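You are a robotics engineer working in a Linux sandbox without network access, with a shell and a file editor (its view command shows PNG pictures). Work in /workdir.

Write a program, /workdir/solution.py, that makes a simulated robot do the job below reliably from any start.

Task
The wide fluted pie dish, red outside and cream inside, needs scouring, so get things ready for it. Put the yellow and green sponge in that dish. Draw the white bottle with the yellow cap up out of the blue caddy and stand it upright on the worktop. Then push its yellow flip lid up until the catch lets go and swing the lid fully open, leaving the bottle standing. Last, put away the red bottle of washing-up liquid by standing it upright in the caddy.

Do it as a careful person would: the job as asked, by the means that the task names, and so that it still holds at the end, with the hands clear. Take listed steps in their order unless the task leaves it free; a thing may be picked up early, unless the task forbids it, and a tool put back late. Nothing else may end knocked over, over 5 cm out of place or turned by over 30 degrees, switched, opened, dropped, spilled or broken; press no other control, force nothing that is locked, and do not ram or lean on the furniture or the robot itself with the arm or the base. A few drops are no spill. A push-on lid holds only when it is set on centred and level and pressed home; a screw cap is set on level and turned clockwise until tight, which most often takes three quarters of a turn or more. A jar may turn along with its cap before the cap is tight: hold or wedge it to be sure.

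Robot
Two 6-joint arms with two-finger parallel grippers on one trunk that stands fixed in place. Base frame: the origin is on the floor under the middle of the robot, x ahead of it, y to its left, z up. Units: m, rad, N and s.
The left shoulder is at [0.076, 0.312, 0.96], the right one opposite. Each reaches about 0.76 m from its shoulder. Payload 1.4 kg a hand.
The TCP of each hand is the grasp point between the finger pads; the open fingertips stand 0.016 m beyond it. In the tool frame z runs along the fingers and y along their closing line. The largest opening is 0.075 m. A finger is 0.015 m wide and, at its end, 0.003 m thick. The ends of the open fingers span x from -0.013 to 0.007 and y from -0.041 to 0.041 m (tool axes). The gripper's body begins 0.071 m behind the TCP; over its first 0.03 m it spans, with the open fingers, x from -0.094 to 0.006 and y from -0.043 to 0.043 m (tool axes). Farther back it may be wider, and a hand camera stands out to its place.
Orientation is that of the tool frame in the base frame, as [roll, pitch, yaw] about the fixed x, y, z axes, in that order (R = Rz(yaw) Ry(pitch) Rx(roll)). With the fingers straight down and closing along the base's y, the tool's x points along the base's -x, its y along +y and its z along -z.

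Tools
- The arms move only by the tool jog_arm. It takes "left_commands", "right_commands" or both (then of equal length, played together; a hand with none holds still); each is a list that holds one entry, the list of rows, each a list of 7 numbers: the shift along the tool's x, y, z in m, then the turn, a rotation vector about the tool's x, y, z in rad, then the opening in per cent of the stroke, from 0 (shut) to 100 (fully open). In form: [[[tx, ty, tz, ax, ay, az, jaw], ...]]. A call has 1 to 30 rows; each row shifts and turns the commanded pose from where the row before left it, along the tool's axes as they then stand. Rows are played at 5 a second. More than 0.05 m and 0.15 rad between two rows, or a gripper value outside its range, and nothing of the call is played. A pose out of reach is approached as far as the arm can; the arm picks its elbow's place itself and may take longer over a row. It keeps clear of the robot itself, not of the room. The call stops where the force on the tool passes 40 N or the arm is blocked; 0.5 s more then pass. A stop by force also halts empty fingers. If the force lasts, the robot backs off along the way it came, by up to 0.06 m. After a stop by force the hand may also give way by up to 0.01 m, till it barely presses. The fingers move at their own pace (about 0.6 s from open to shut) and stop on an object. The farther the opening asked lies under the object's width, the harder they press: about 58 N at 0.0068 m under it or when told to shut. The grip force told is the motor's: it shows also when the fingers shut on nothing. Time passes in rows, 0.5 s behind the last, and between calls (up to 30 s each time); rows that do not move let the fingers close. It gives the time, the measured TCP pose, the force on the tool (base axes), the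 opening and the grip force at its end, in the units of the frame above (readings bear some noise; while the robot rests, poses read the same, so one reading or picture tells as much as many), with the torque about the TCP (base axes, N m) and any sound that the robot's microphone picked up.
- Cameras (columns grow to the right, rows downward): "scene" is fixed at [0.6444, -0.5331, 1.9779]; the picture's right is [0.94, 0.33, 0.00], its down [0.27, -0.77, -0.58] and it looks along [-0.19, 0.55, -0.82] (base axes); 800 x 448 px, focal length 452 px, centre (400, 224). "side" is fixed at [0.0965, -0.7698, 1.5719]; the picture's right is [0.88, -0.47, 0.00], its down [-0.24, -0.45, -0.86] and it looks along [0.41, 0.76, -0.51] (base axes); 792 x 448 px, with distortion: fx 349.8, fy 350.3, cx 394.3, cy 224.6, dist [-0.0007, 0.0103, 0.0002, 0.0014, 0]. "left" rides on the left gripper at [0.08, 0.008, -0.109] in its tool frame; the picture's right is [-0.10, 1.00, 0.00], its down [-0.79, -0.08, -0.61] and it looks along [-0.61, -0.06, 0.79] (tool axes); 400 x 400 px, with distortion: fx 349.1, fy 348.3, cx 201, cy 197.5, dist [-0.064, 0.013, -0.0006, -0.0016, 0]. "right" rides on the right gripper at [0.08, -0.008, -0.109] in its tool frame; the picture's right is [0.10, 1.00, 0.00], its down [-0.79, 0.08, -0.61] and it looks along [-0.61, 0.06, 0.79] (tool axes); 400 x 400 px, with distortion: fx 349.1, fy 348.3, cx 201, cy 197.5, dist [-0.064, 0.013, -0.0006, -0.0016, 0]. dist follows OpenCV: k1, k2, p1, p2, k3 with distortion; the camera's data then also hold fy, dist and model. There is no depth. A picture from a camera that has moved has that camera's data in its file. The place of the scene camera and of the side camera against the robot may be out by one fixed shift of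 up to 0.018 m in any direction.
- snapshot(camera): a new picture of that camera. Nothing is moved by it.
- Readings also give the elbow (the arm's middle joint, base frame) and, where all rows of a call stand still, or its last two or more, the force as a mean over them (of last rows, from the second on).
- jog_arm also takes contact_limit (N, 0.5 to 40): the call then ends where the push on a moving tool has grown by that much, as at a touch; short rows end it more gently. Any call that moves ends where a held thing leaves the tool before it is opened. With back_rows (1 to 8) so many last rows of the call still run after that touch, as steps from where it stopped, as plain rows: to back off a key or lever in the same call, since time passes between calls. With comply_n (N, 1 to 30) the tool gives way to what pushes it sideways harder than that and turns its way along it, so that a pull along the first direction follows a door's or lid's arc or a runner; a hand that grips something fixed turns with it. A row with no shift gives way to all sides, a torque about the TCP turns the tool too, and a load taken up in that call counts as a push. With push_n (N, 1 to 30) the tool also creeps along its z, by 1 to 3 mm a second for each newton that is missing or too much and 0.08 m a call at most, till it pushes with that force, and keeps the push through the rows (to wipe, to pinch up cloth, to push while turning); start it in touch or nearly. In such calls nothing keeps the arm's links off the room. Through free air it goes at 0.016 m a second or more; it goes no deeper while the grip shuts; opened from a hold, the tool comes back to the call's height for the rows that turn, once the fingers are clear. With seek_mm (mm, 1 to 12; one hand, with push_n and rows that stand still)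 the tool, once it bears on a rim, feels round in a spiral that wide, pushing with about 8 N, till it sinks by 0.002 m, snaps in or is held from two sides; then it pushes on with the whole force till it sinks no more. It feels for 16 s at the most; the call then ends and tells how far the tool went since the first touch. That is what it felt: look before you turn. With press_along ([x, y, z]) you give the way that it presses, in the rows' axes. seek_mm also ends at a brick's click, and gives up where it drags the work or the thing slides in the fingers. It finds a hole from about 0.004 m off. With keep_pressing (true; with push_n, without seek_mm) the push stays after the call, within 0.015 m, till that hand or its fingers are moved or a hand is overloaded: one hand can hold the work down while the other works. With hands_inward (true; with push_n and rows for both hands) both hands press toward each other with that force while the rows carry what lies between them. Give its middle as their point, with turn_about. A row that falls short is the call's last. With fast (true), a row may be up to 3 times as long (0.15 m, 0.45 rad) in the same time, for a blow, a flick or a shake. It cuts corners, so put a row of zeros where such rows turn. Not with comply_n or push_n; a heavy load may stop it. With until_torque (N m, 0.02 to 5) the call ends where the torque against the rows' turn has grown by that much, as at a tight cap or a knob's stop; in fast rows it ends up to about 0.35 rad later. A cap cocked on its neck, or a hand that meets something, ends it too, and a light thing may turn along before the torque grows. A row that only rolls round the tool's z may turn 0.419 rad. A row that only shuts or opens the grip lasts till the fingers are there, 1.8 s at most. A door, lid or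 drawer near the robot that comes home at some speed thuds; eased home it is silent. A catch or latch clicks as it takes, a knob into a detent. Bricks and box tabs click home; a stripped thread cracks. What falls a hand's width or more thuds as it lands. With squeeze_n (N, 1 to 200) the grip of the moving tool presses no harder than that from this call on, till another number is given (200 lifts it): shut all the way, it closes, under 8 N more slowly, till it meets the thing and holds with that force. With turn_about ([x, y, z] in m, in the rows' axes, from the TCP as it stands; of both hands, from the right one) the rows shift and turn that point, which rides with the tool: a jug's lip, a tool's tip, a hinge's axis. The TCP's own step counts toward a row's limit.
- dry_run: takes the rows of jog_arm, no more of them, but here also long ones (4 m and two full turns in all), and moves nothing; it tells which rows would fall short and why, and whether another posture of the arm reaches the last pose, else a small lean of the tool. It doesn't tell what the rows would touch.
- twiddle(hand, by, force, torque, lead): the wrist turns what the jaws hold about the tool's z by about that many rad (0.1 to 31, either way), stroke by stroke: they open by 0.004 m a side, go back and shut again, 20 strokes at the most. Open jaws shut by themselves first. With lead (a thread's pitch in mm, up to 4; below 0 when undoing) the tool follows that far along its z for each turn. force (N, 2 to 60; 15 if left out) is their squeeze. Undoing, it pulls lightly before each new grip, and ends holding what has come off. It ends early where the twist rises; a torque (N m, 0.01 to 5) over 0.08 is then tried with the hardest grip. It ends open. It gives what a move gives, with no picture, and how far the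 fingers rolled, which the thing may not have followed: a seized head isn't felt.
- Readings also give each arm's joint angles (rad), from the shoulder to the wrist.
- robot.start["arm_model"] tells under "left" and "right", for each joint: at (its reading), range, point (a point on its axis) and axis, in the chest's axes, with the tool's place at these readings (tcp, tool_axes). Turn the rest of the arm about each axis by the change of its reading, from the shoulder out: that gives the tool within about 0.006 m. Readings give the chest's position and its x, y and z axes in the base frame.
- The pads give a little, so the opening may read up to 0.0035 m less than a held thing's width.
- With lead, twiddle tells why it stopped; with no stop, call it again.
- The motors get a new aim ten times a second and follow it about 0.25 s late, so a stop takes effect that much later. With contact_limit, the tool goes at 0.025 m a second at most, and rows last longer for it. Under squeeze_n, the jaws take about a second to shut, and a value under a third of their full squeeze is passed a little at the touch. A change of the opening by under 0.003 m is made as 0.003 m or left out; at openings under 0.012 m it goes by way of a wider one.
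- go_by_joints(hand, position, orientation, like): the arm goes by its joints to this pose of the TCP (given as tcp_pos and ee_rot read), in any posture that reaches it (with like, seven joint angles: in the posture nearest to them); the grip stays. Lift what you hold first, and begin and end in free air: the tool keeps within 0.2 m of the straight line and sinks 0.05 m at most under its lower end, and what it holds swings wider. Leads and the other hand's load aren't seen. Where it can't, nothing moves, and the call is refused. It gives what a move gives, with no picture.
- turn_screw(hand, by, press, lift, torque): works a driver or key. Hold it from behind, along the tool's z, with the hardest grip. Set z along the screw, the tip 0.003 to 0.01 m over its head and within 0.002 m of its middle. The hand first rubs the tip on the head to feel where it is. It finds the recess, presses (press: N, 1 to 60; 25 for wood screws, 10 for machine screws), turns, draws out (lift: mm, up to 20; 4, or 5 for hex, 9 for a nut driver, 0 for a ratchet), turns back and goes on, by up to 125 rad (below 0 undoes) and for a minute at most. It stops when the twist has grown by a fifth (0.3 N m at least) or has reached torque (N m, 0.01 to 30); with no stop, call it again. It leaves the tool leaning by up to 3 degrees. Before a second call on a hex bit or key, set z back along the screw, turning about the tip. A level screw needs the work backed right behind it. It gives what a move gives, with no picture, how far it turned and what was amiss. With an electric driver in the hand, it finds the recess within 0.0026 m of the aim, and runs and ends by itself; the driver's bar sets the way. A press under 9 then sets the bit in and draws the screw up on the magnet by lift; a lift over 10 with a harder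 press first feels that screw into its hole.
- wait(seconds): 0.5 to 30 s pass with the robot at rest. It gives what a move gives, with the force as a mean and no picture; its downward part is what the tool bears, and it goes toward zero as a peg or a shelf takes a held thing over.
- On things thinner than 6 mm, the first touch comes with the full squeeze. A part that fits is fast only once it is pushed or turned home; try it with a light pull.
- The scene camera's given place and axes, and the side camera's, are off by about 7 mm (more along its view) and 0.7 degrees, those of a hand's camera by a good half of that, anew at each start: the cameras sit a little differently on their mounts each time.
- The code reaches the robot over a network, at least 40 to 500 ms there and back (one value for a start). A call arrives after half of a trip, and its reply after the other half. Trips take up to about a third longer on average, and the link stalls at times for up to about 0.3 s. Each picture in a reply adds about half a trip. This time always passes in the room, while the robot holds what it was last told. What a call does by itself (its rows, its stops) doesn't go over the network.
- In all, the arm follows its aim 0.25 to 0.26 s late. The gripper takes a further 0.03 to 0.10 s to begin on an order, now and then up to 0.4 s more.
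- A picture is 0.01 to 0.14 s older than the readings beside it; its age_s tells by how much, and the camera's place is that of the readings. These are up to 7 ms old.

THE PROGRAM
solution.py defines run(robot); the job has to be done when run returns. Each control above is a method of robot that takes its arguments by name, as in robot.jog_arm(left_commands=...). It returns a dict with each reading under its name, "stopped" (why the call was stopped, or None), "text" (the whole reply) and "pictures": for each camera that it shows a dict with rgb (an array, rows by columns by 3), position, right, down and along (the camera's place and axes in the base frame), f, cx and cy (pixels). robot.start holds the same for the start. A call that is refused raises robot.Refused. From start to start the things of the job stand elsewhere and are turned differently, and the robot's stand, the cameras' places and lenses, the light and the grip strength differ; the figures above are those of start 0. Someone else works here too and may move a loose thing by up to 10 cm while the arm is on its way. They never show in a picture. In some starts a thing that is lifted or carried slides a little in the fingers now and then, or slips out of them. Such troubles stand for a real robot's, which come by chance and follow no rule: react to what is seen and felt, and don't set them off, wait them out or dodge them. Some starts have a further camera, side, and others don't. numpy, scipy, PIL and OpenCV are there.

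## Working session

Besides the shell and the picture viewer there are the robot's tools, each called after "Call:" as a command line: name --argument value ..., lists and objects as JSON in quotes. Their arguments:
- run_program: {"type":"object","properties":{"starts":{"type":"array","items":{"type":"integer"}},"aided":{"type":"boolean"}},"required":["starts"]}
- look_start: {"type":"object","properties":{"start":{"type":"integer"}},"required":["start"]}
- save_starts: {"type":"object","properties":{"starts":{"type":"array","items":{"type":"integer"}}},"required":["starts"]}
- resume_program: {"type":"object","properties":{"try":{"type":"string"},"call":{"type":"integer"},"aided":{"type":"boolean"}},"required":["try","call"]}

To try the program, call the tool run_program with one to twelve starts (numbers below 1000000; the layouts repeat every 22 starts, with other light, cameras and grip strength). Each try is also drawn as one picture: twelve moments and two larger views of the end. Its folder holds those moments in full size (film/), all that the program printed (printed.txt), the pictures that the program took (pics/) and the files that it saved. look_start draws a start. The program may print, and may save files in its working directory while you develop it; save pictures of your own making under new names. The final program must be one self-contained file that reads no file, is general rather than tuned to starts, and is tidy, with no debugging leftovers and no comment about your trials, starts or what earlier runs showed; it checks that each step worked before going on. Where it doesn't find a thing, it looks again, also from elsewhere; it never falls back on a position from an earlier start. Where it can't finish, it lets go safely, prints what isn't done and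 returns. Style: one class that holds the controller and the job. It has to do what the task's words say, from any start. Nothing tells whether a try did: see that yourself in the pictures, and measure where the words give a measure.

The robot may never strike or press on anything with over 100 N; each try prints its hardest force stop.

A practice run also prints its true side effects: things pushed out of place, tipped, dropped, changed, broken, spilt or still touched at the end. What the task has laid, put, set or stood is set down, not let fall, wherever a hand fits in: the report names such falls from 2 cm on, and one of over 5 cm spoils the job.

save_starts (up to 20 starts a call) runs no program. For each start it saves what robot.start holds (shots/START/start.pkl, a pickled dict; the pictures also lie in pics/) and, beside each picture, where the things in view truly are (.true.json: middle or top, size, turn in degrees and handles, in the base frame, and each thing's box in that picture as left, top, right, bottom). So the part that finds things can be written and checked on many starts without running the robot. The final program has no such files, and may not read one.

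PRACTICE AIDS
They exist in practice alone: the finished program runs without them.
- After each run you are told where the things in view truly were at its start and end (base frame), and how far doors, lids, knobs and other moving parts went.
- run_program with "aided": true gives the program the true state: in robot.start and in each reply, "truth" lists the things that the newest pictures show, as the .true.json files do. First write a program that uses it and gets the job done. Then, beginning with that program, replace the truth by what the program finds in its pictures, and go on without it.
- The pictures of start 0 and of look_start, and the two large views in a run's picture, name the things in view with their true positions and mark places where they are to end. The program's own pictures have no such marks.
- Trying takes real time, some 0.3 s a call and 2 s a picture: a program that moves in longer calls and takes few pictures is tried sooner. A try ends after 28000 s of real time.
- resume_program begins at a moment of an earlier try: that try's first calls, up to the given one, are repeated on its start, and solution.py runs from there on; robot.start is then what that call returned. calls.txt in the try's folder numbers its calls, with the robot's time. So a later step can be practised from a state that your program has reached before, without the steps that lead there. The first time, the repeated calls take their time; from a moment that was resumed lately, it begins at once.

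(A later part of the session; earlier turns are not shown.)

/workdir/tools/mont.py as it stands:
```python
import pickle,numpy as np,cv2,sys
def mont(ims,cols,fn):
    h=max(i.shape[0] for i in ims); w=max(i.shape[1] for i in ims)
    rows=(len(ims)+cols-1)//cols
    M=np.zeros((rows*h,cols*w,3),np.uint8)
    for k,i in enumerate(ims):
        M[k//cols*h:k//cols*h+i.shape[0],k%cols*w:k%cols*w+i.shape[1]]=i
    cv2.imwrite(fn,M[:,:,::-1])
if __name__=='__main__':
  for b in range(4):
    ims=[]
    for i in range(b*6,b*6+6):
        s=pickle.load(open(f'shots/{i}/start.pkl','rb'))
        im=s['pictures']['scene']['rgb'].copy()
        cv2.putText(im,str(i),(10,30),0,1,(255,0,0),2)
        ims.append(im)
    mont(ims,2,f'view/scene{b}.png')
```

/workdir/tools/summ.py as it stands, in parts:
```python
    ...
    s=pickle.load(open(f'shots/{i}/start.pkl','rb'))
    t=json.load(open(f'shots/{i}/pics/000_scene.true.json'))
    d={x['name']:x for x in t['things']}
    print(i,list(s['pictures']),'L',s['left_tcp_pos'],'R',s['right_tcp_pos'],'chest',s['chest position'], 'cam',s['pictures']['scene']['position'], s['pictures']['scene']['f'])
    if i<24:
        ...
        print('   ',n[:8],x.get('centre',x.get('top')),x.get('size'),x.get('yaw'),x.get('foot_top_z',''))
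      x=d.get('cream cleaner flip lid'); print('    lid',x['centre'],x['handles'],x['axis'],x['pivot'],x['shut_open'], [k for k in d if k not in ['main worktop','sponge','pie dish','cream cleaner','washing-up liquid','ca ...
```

View /workdir/view/scene0.png

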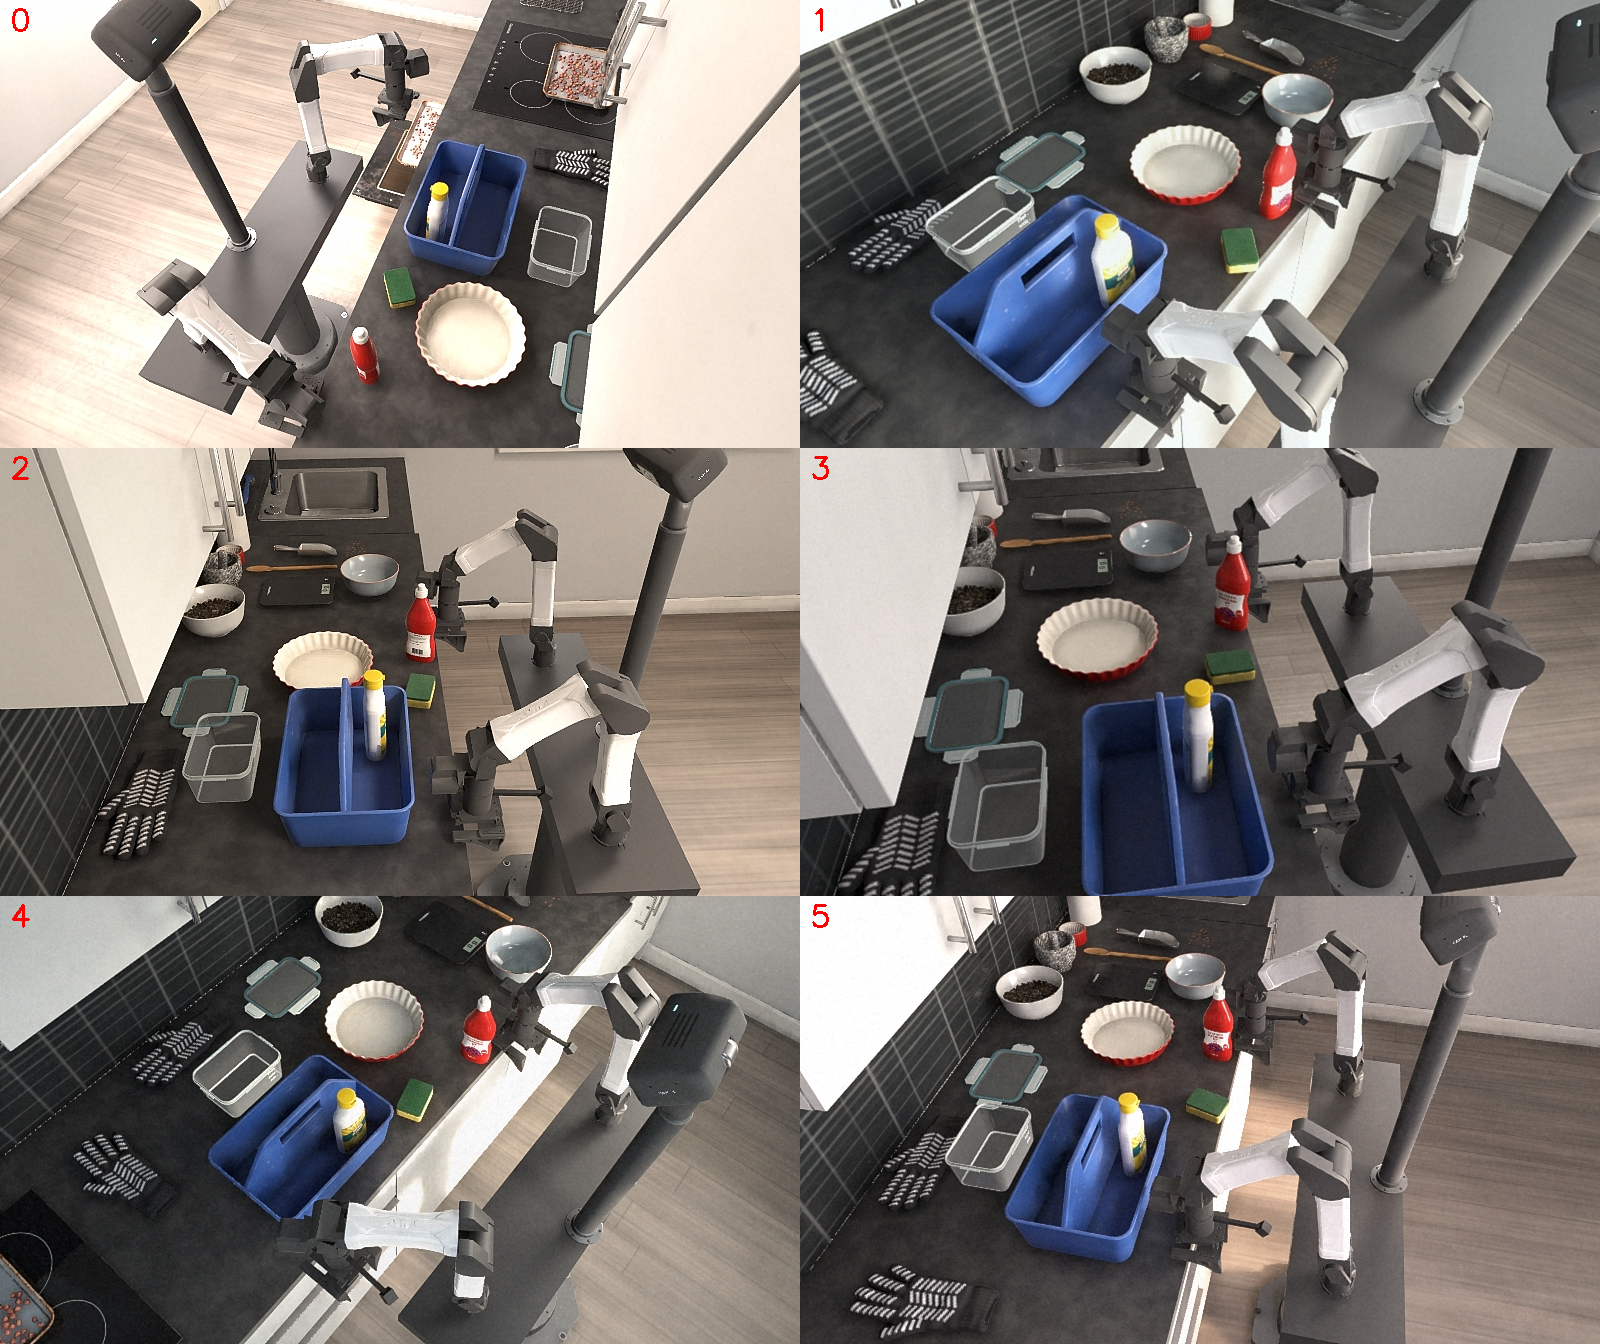

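View /workdir/view/scene1.png

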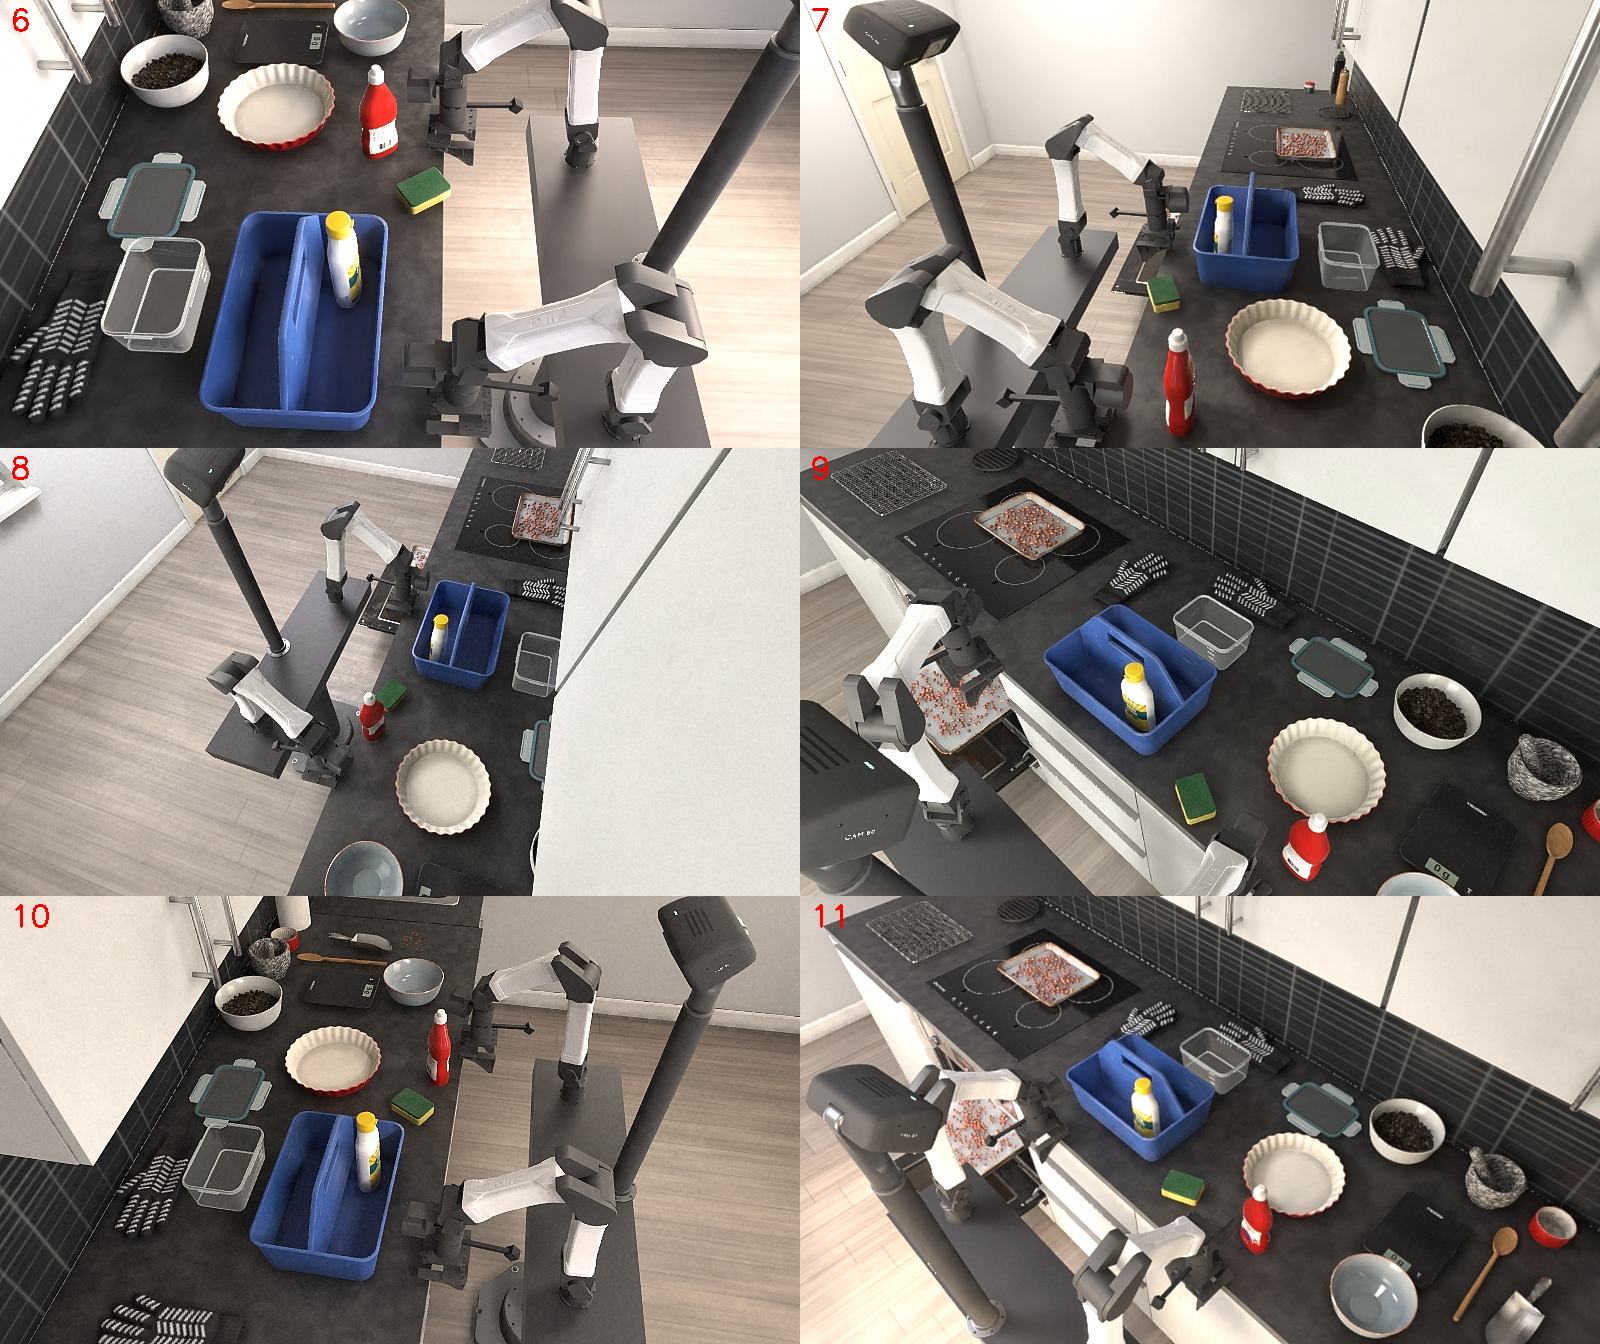

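View /workdir/view/scene2.png

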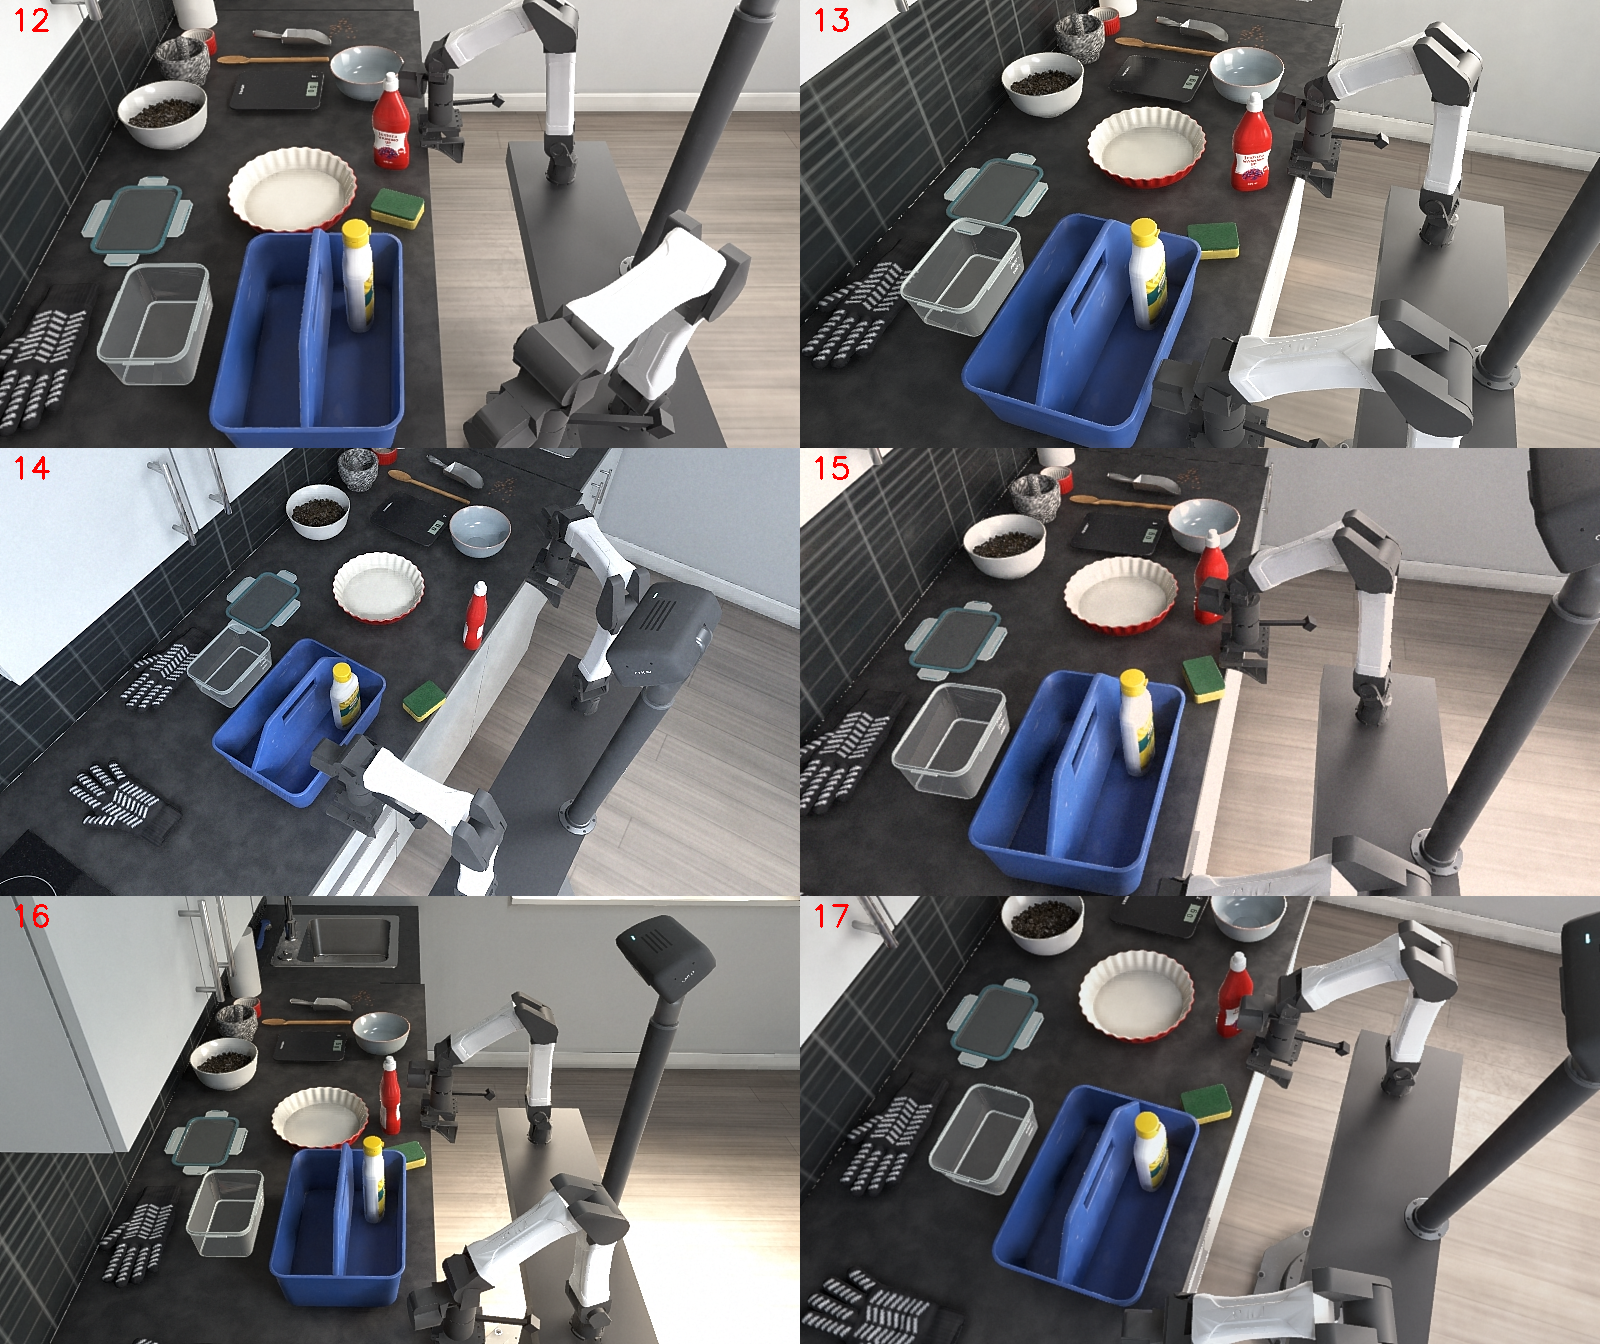

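View /workdir/view/scene3.png

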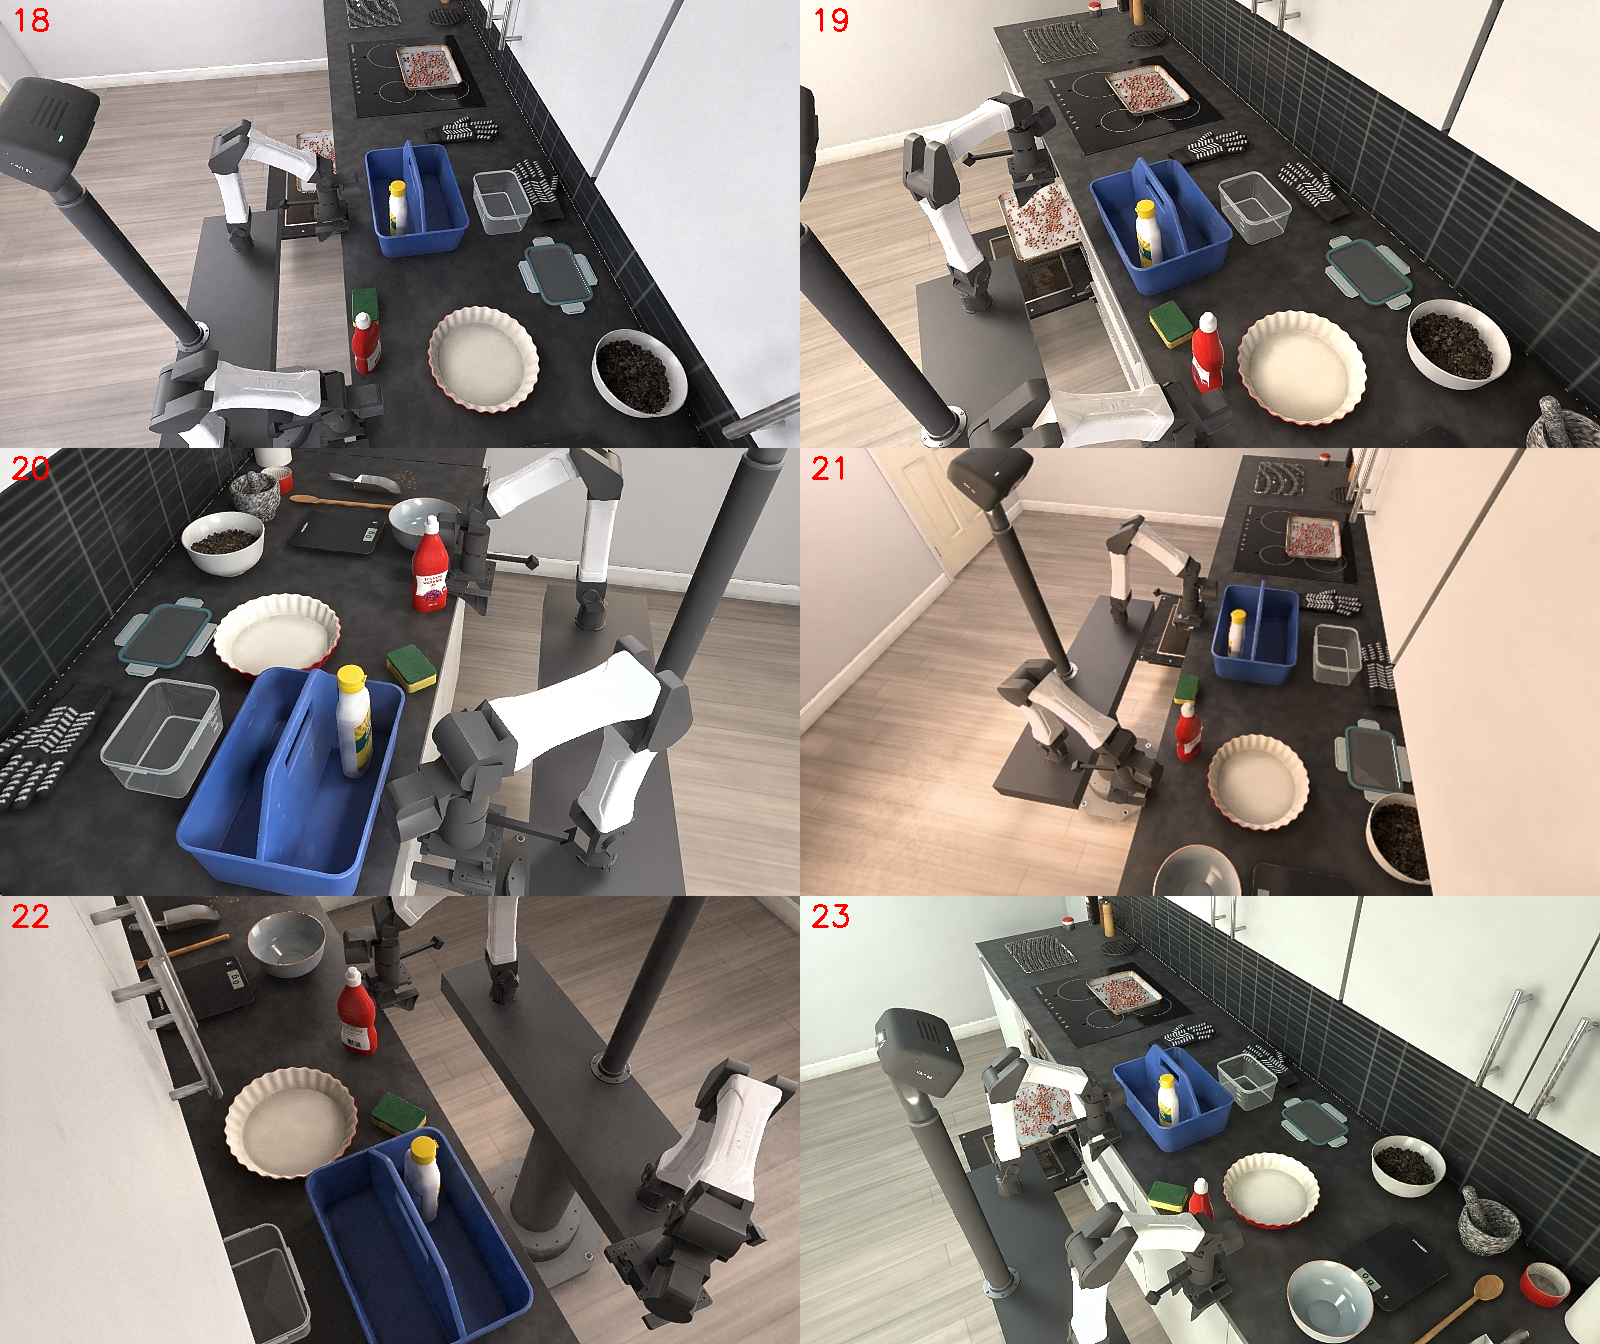

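```bash
cd /workdir; cat > tools/m2.py <<'E'
import pickle,numpy as np,cv2,sys,json
sys.path.insert(0,'tools')
from mont import mont
ims=[]
for i in range(1,9):
    s=pickle.load(open(f'shots/{i}/start.pkl','rb'))
    im=s['pictures']['side']['rgb'].copy()
    cv2.putText(im,str(i),(10,30),0,1,(255,0,0),2)
    ims.append(im)
mont(ims,2,f'view/side0.png')
ims=[]
for i in [1,3,6,12,13,15,20,22,24,28,30,36]:
    s=pickle.load(open(f'shots/{i}/start.pkl','rb'))
    t=json.load(open(f'shots/{i}/pics/000_scene.true.json'))
    d={x['name']:x for x in t['things']}
    b=d['cream cleaner flip lid']['box']; cx,cy=(b[0]+b[2])//2,(b[1]+b[3])//2
    im=s['pictures']['scene']['rgb'][cy-25:cy+55,cx-40:cx+40]
    ims.append(cv2.resize(im,None,fx=4,fy=4,interpolation=cv2.INTER_CUBIC))
mont(ims,4,'view/caps.png')
for i in range(40):
    s=pickle.load(open(f'shots/{i}/start.pkl','rb'))
    p=s['pictures']['side']; l=s['pictures']['left']
    print(i,p['position'],p['along'],p['f'],p['rgb'].shape, l['f'],l['rgb'].shape,l['cx'],l['cy'],l.get('dist'))
E
python3 tools/m2.py
```

```text
0 [ 0.0965 -0.7698  1.5719] [ 0.4075  0.7572 -0.5105] 349.8 (448, 792, 3) 349.1 (400, 400, 3) 201.0 197.5 [-0.064   0.013  -0.0006 -0.0016  0.    ]
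1 [0.493  1.3273 1.6183] [-0.0227 -0.9504 -0.3101] 597.4 (448, 792, 3) 349.1 (400, 400, 3) 201.0 197.5 [-0.064   0.013  -0.0006 -0.0016  0.    ]
2 [ 0.775  -1.6484  1.5996] [-0.1534  0.954  -0.2577] 597.4 (448, 792, 3) 349.1 (400, 400, 3) 201.0 197.5 [-0.064   0.013  -0.0006 -0.0016  0.    ]
3 [0.5277 1.4089 1.471 ] [-0.0158 -0.9841 -0.1766] 597.4 (448, 792, 3) 349.1 (400, 400, 3) 201.0 197.5 [-0.064   0.013  -0.0006 -0.0016  0.    ]
4 [ 0.5144 -1.1758  1.5371] [ 0.0199  0.9587 -0.2839] 597.4 (448, 792, 3) 349.1 (400, 400, 3) 201.0 197.5 [-0.064   0.013  -0.0006 -0.0016  0.    ]
5 [0.8144 1.2008 1.7016] [-0.2144 -0.8979 -0.3845] 597.4 (448, 792, 3) 349.1 (400, 400, 3) 201.0 197.5 [-0.064   0.013  -0.0006 -0.0016  0.    ]
6 [0.4048 1.2817 1.4965] [ 0.0428 -0.9782 -0.2034] 597.4 (448, 792, 3) 349.1 (400, 400, 3) 201.0 197.5 [-0.064   0.013  -0.0006 -0.0016  0.    ]
7 [ 0.5956 -1.5612  1.6098] [-0.0467  0.9668 -0.2514] 597.4 (448, 792, 3) 349.1 (400, 400, 3) 201.0 197.5 [-0.064   0.013  -0.0006 -0.0016  0.    ]
8 [ 0.8932 -0.9572  1.3412] [-0.4011  0.878  -0.2614] 422.1 (448, 792, 3) 349.1 (400, 400, 3) 201.0 197.5 [-0.064   0.013  -0.0006 -0.0016  0.    ]
9 [ 0.4723 -0.9109  1.4641] [ 0.072   0.9369 -0.3421] 449.8 (448, 792, 3) 349.1 (400, 400, 3) 201.0 197.5 [-0.064   0.013  -0.0006 -0.0016  0.    ]
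10 [ 0.6439 -1.2663  1.5621] [-0.0582  0.947  -0.3158] 597.4 (448, 792, 3) 349.1 (400, 400, 3) 201.0 197.5 [-0.064   0.013  -0.0006 -0.0016  0.    ]
11 [0.4158 0.8943 1.4221] [ 0.0709 -0.9766 -0.2032] 571.0 (448, 792, 3) 349.1 (400, 400, 3) 201.0 197.5 [-0.064   0.013  -0.0006 -0.0016  0.    ]
12 [0.5509 1.6774 1.7459] [-0.0419 -0.9493 -0.3115] 597.4 (448, 792, 3) 349.1 (400, 400, 3) 201.0 197.5 [-0.064   0.013  -0.0006 -0.0016  0.    ]
13 [ 0.7738 -0.95    1.4298] [-0.2259  0.9112 -0.3444] 410.8 (448, 792, 3) 349.1 (400, 400, 3) 201.0 197.5 [-0.064   0.013  -0.0006 -0.0016  0.    ]
14 [0.7365 0.8427 1.5906] [-0.2333 -0.8802 -0.4132] 597.4 (448, 792, 3) 349.1 (400, 400, 3) 201.0 197.5 [-0.064   0.013  -0.0006 -0.0016  0.    ]
15 [-0.4394 -0.5615  1.3568] [ 0.8978  0.3828 -0.2177] 502.0 (448, 792, 3) 349.1 (400, 400, 3) 201.0 197.5 [-0.064   0.013  -0.0006 -0.0016  0.    ]
16 [ 0.7522 -0.906   1.4322] [-0.266   0.8997 -0.3462] 406.3 (448, 792, 3) 349.1 (400, 400, 3) 201.0 197.5 [-0.064   0.013  -0.0006 -0.0016  0.    ]
17 [ 0.6012 -0.9484  1.5032] [-0.059   0.9158 -0.3974] 418.4 (448, 792, 3) 349.1 (400, 400, 3) 201.0 197.5 [-0.064   0.013  -0.0006 -0.0016  0.    ]
18 [ 0.8889 -1.1728  1.4611] [-0.3247  0.9061 -0.2712] 597.4 (448, 792, 3) 349.1 (400, 400, 3) 201.0 197.5 [-0.064   0.013  -0.0006 -0.0016  0.    ]
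19 [ 0.9388 -1.1853  1.4031] [-0.3671  0.906  -0.2107] 597.4 (448, 792, 3) 349.1 (400, 400, 3) 201.0 197.5 [-0.064   0.013  -0.0006 -0.0016  0.    ]
20 [ 0.7346 -0.8298  1.3456] [-0.2304  0.9525 -0.1992] 524.3 (448, 792, 3) 349.1 (400, 400, 3) 201.0 197.5 [-0.064   0.013  -0.0006 -0.0016  0.    ]
21 [ 0.8898 -0.9337  1.3297] [-0.4034  0.8809 -0.2477] 426.3 (448, 792, 3) 349.1 (400, 400, 3) 201.0 197.5 [-0.064   0.013  -0.0006 -0.0016  0.    ]
22 [-0.0687 -1.1359  1.4487] [ 0.4484  0.8503 -0.2755] 551.5 (448, 792, 3) 349.1 (400, 400, 3) 201.0 197.5 [-0.064   0.013  -0.0006 -0.0016  0.    ]
23 [ 0.6305 -0.787   1.5684] [-0.1714  0.8631 -0.4751] 392.3 (448, 792, 3) 349.1 (400, 400, 3) 201.0 197.5 [-0.064   0.013  -0.0006 -0.0016  0.    ]
24 [0.6151 1.616  1.7338] [-0.0654 -0.9496 -0.3066] 597.4 (448, 792, 3) 349.1 (400, 400, 3) 201.0 197.5 [-0.064   0.013  -0.0006 -0.0016  0.    ]
25 [0.5493 1.0404 1.4962] [-0.0459 -0.9565 -0.288 ] 597.4 (448, 792, 3) 349.1 (400, 400, 3) 201.0 197.5 [-0.064   0.013  -0.0006 -0.0016  0.    ]
26 [ 0.6635 -0.795   1.5379] [-0.1497  0.8924 -0.4256] 420.2 (448, 792, 3) 349.1 (400, 400, 3) 201.0 197.5 [-0.064   0.013  -0.0006 -0.0016  0.    ]
27 [ 0.8623 -0.962   1.3377] [-0.3564  0.8985 -0.2562] 432.1 (448, 792, 3) 349.1 (400, 400, 3) 201.0 197.5 [-0.064   0.013  -0.0006 -0.0016  0.    ]
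28 [ 0.648  -1.0235  1.4845] [-0.0821  0.9239 -0.3737] 429.6 (448, 792, 3) 349.1 (400, 400, 3) 201.0 197.5 [-0.064   0.013  -0.0006 -0.0016  0.    ]
29 [ 0.4617 -1.4739  1.8707] [ 0.0345  0.9157 -0.4003] 597.4 (448, 792, 3) 349.1 (400, 400, 3) 201.0 197.5 [-0.064   0.013  -0.0006 -0.0016  0.    ]
30 [ 0.9789 -0.9138  1.3421] [-0.4784  0.8371 -0.2654] 415.9 (448, 792, 3) 349.1 (400, 400, 3) 201.0 197.5 [-0.064   0.013  -0.0006 -0.0016  0.    ]
31 [ 0.7433 -0.8792  1.4579] [-0.2643  0.8873 -0.378 ] 397.4 (448, 792, 3) 349.1 (400, 400, 3) 201.0 197.5 [-0.064   0.013  -0.0006 -0.0016  0.    ]
32 [ 0.3987 -1.281   1.4841] [ 0.1555  0.9585 -0.239 ] 597.4 (448, 792, 3) 349.1 (400, 400, 3) 201.0 197.5 [-0.064   0.013  -0.0006 -0.0016  0.    ]
33 [ 0.4553 -0.955   1.4994] [ 0.1561  0.9187 -0.3627] 461.4 (448, 792, 3) 349.1 (400, 400, 3) 201.0 197.5 [-0.064   0.013  -0.0006 -0.0016  0.    ]
34 [ 0.6028 -1.1936  1.6547] [-0.0899  0.9234 -0.3731] 597.4 (448, 792, 3) 349.1 (400, 400, 3) 201.0 197.5 [-0.064   0.013  -0.0006 -0.0016  0.    ]
35 [0.528  1.2104 1.666 ] [-0.0237 -0.9331 -0.3589] 597.4 (448, 792, 3) 349.1 (400, 400, 3) 201.0 197.5 [-0.064   0.013  -0.0006 -0.0016  0.    ]
36 [ 0.3746 -0.9713  1.5789] [ 0.1861  0.8929 -0.4099] 484.0 (448, 792, 3) 349.1 (400, 400, 3) 201.0 197.5 [-0.064   0.013  -0.0006 -0.0016  0.    ]
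37 [-0.978  -0.8929  1.8677] [ 0.8363  0.3729 -0.4019] 597.4 (448, 792, 3) 349.1 (400, 400, 3) 201.0 197.5 [-0.064   0.013  -0.0006 -0.0016  0.    ]
38 [ 0.8306 -0.9021  1.3306] [-0.3614  0.9011 -0.2396] 426.3 (448, 792, 3) 349.1 (400, 400, 3) 201.0 197.5 [-0.064   0.013  -0.0006 -0.0016  0.    ]
39 [ 0.6952 -0.9739  1.3426] [-0.1594  0.957  -0.2423] 451.9 (448, 792, 3) 349.1 (400, 400, 3) 201.0 197.5 [-0.064   0.013  -0.0006 -0.0016  0.    ]
```

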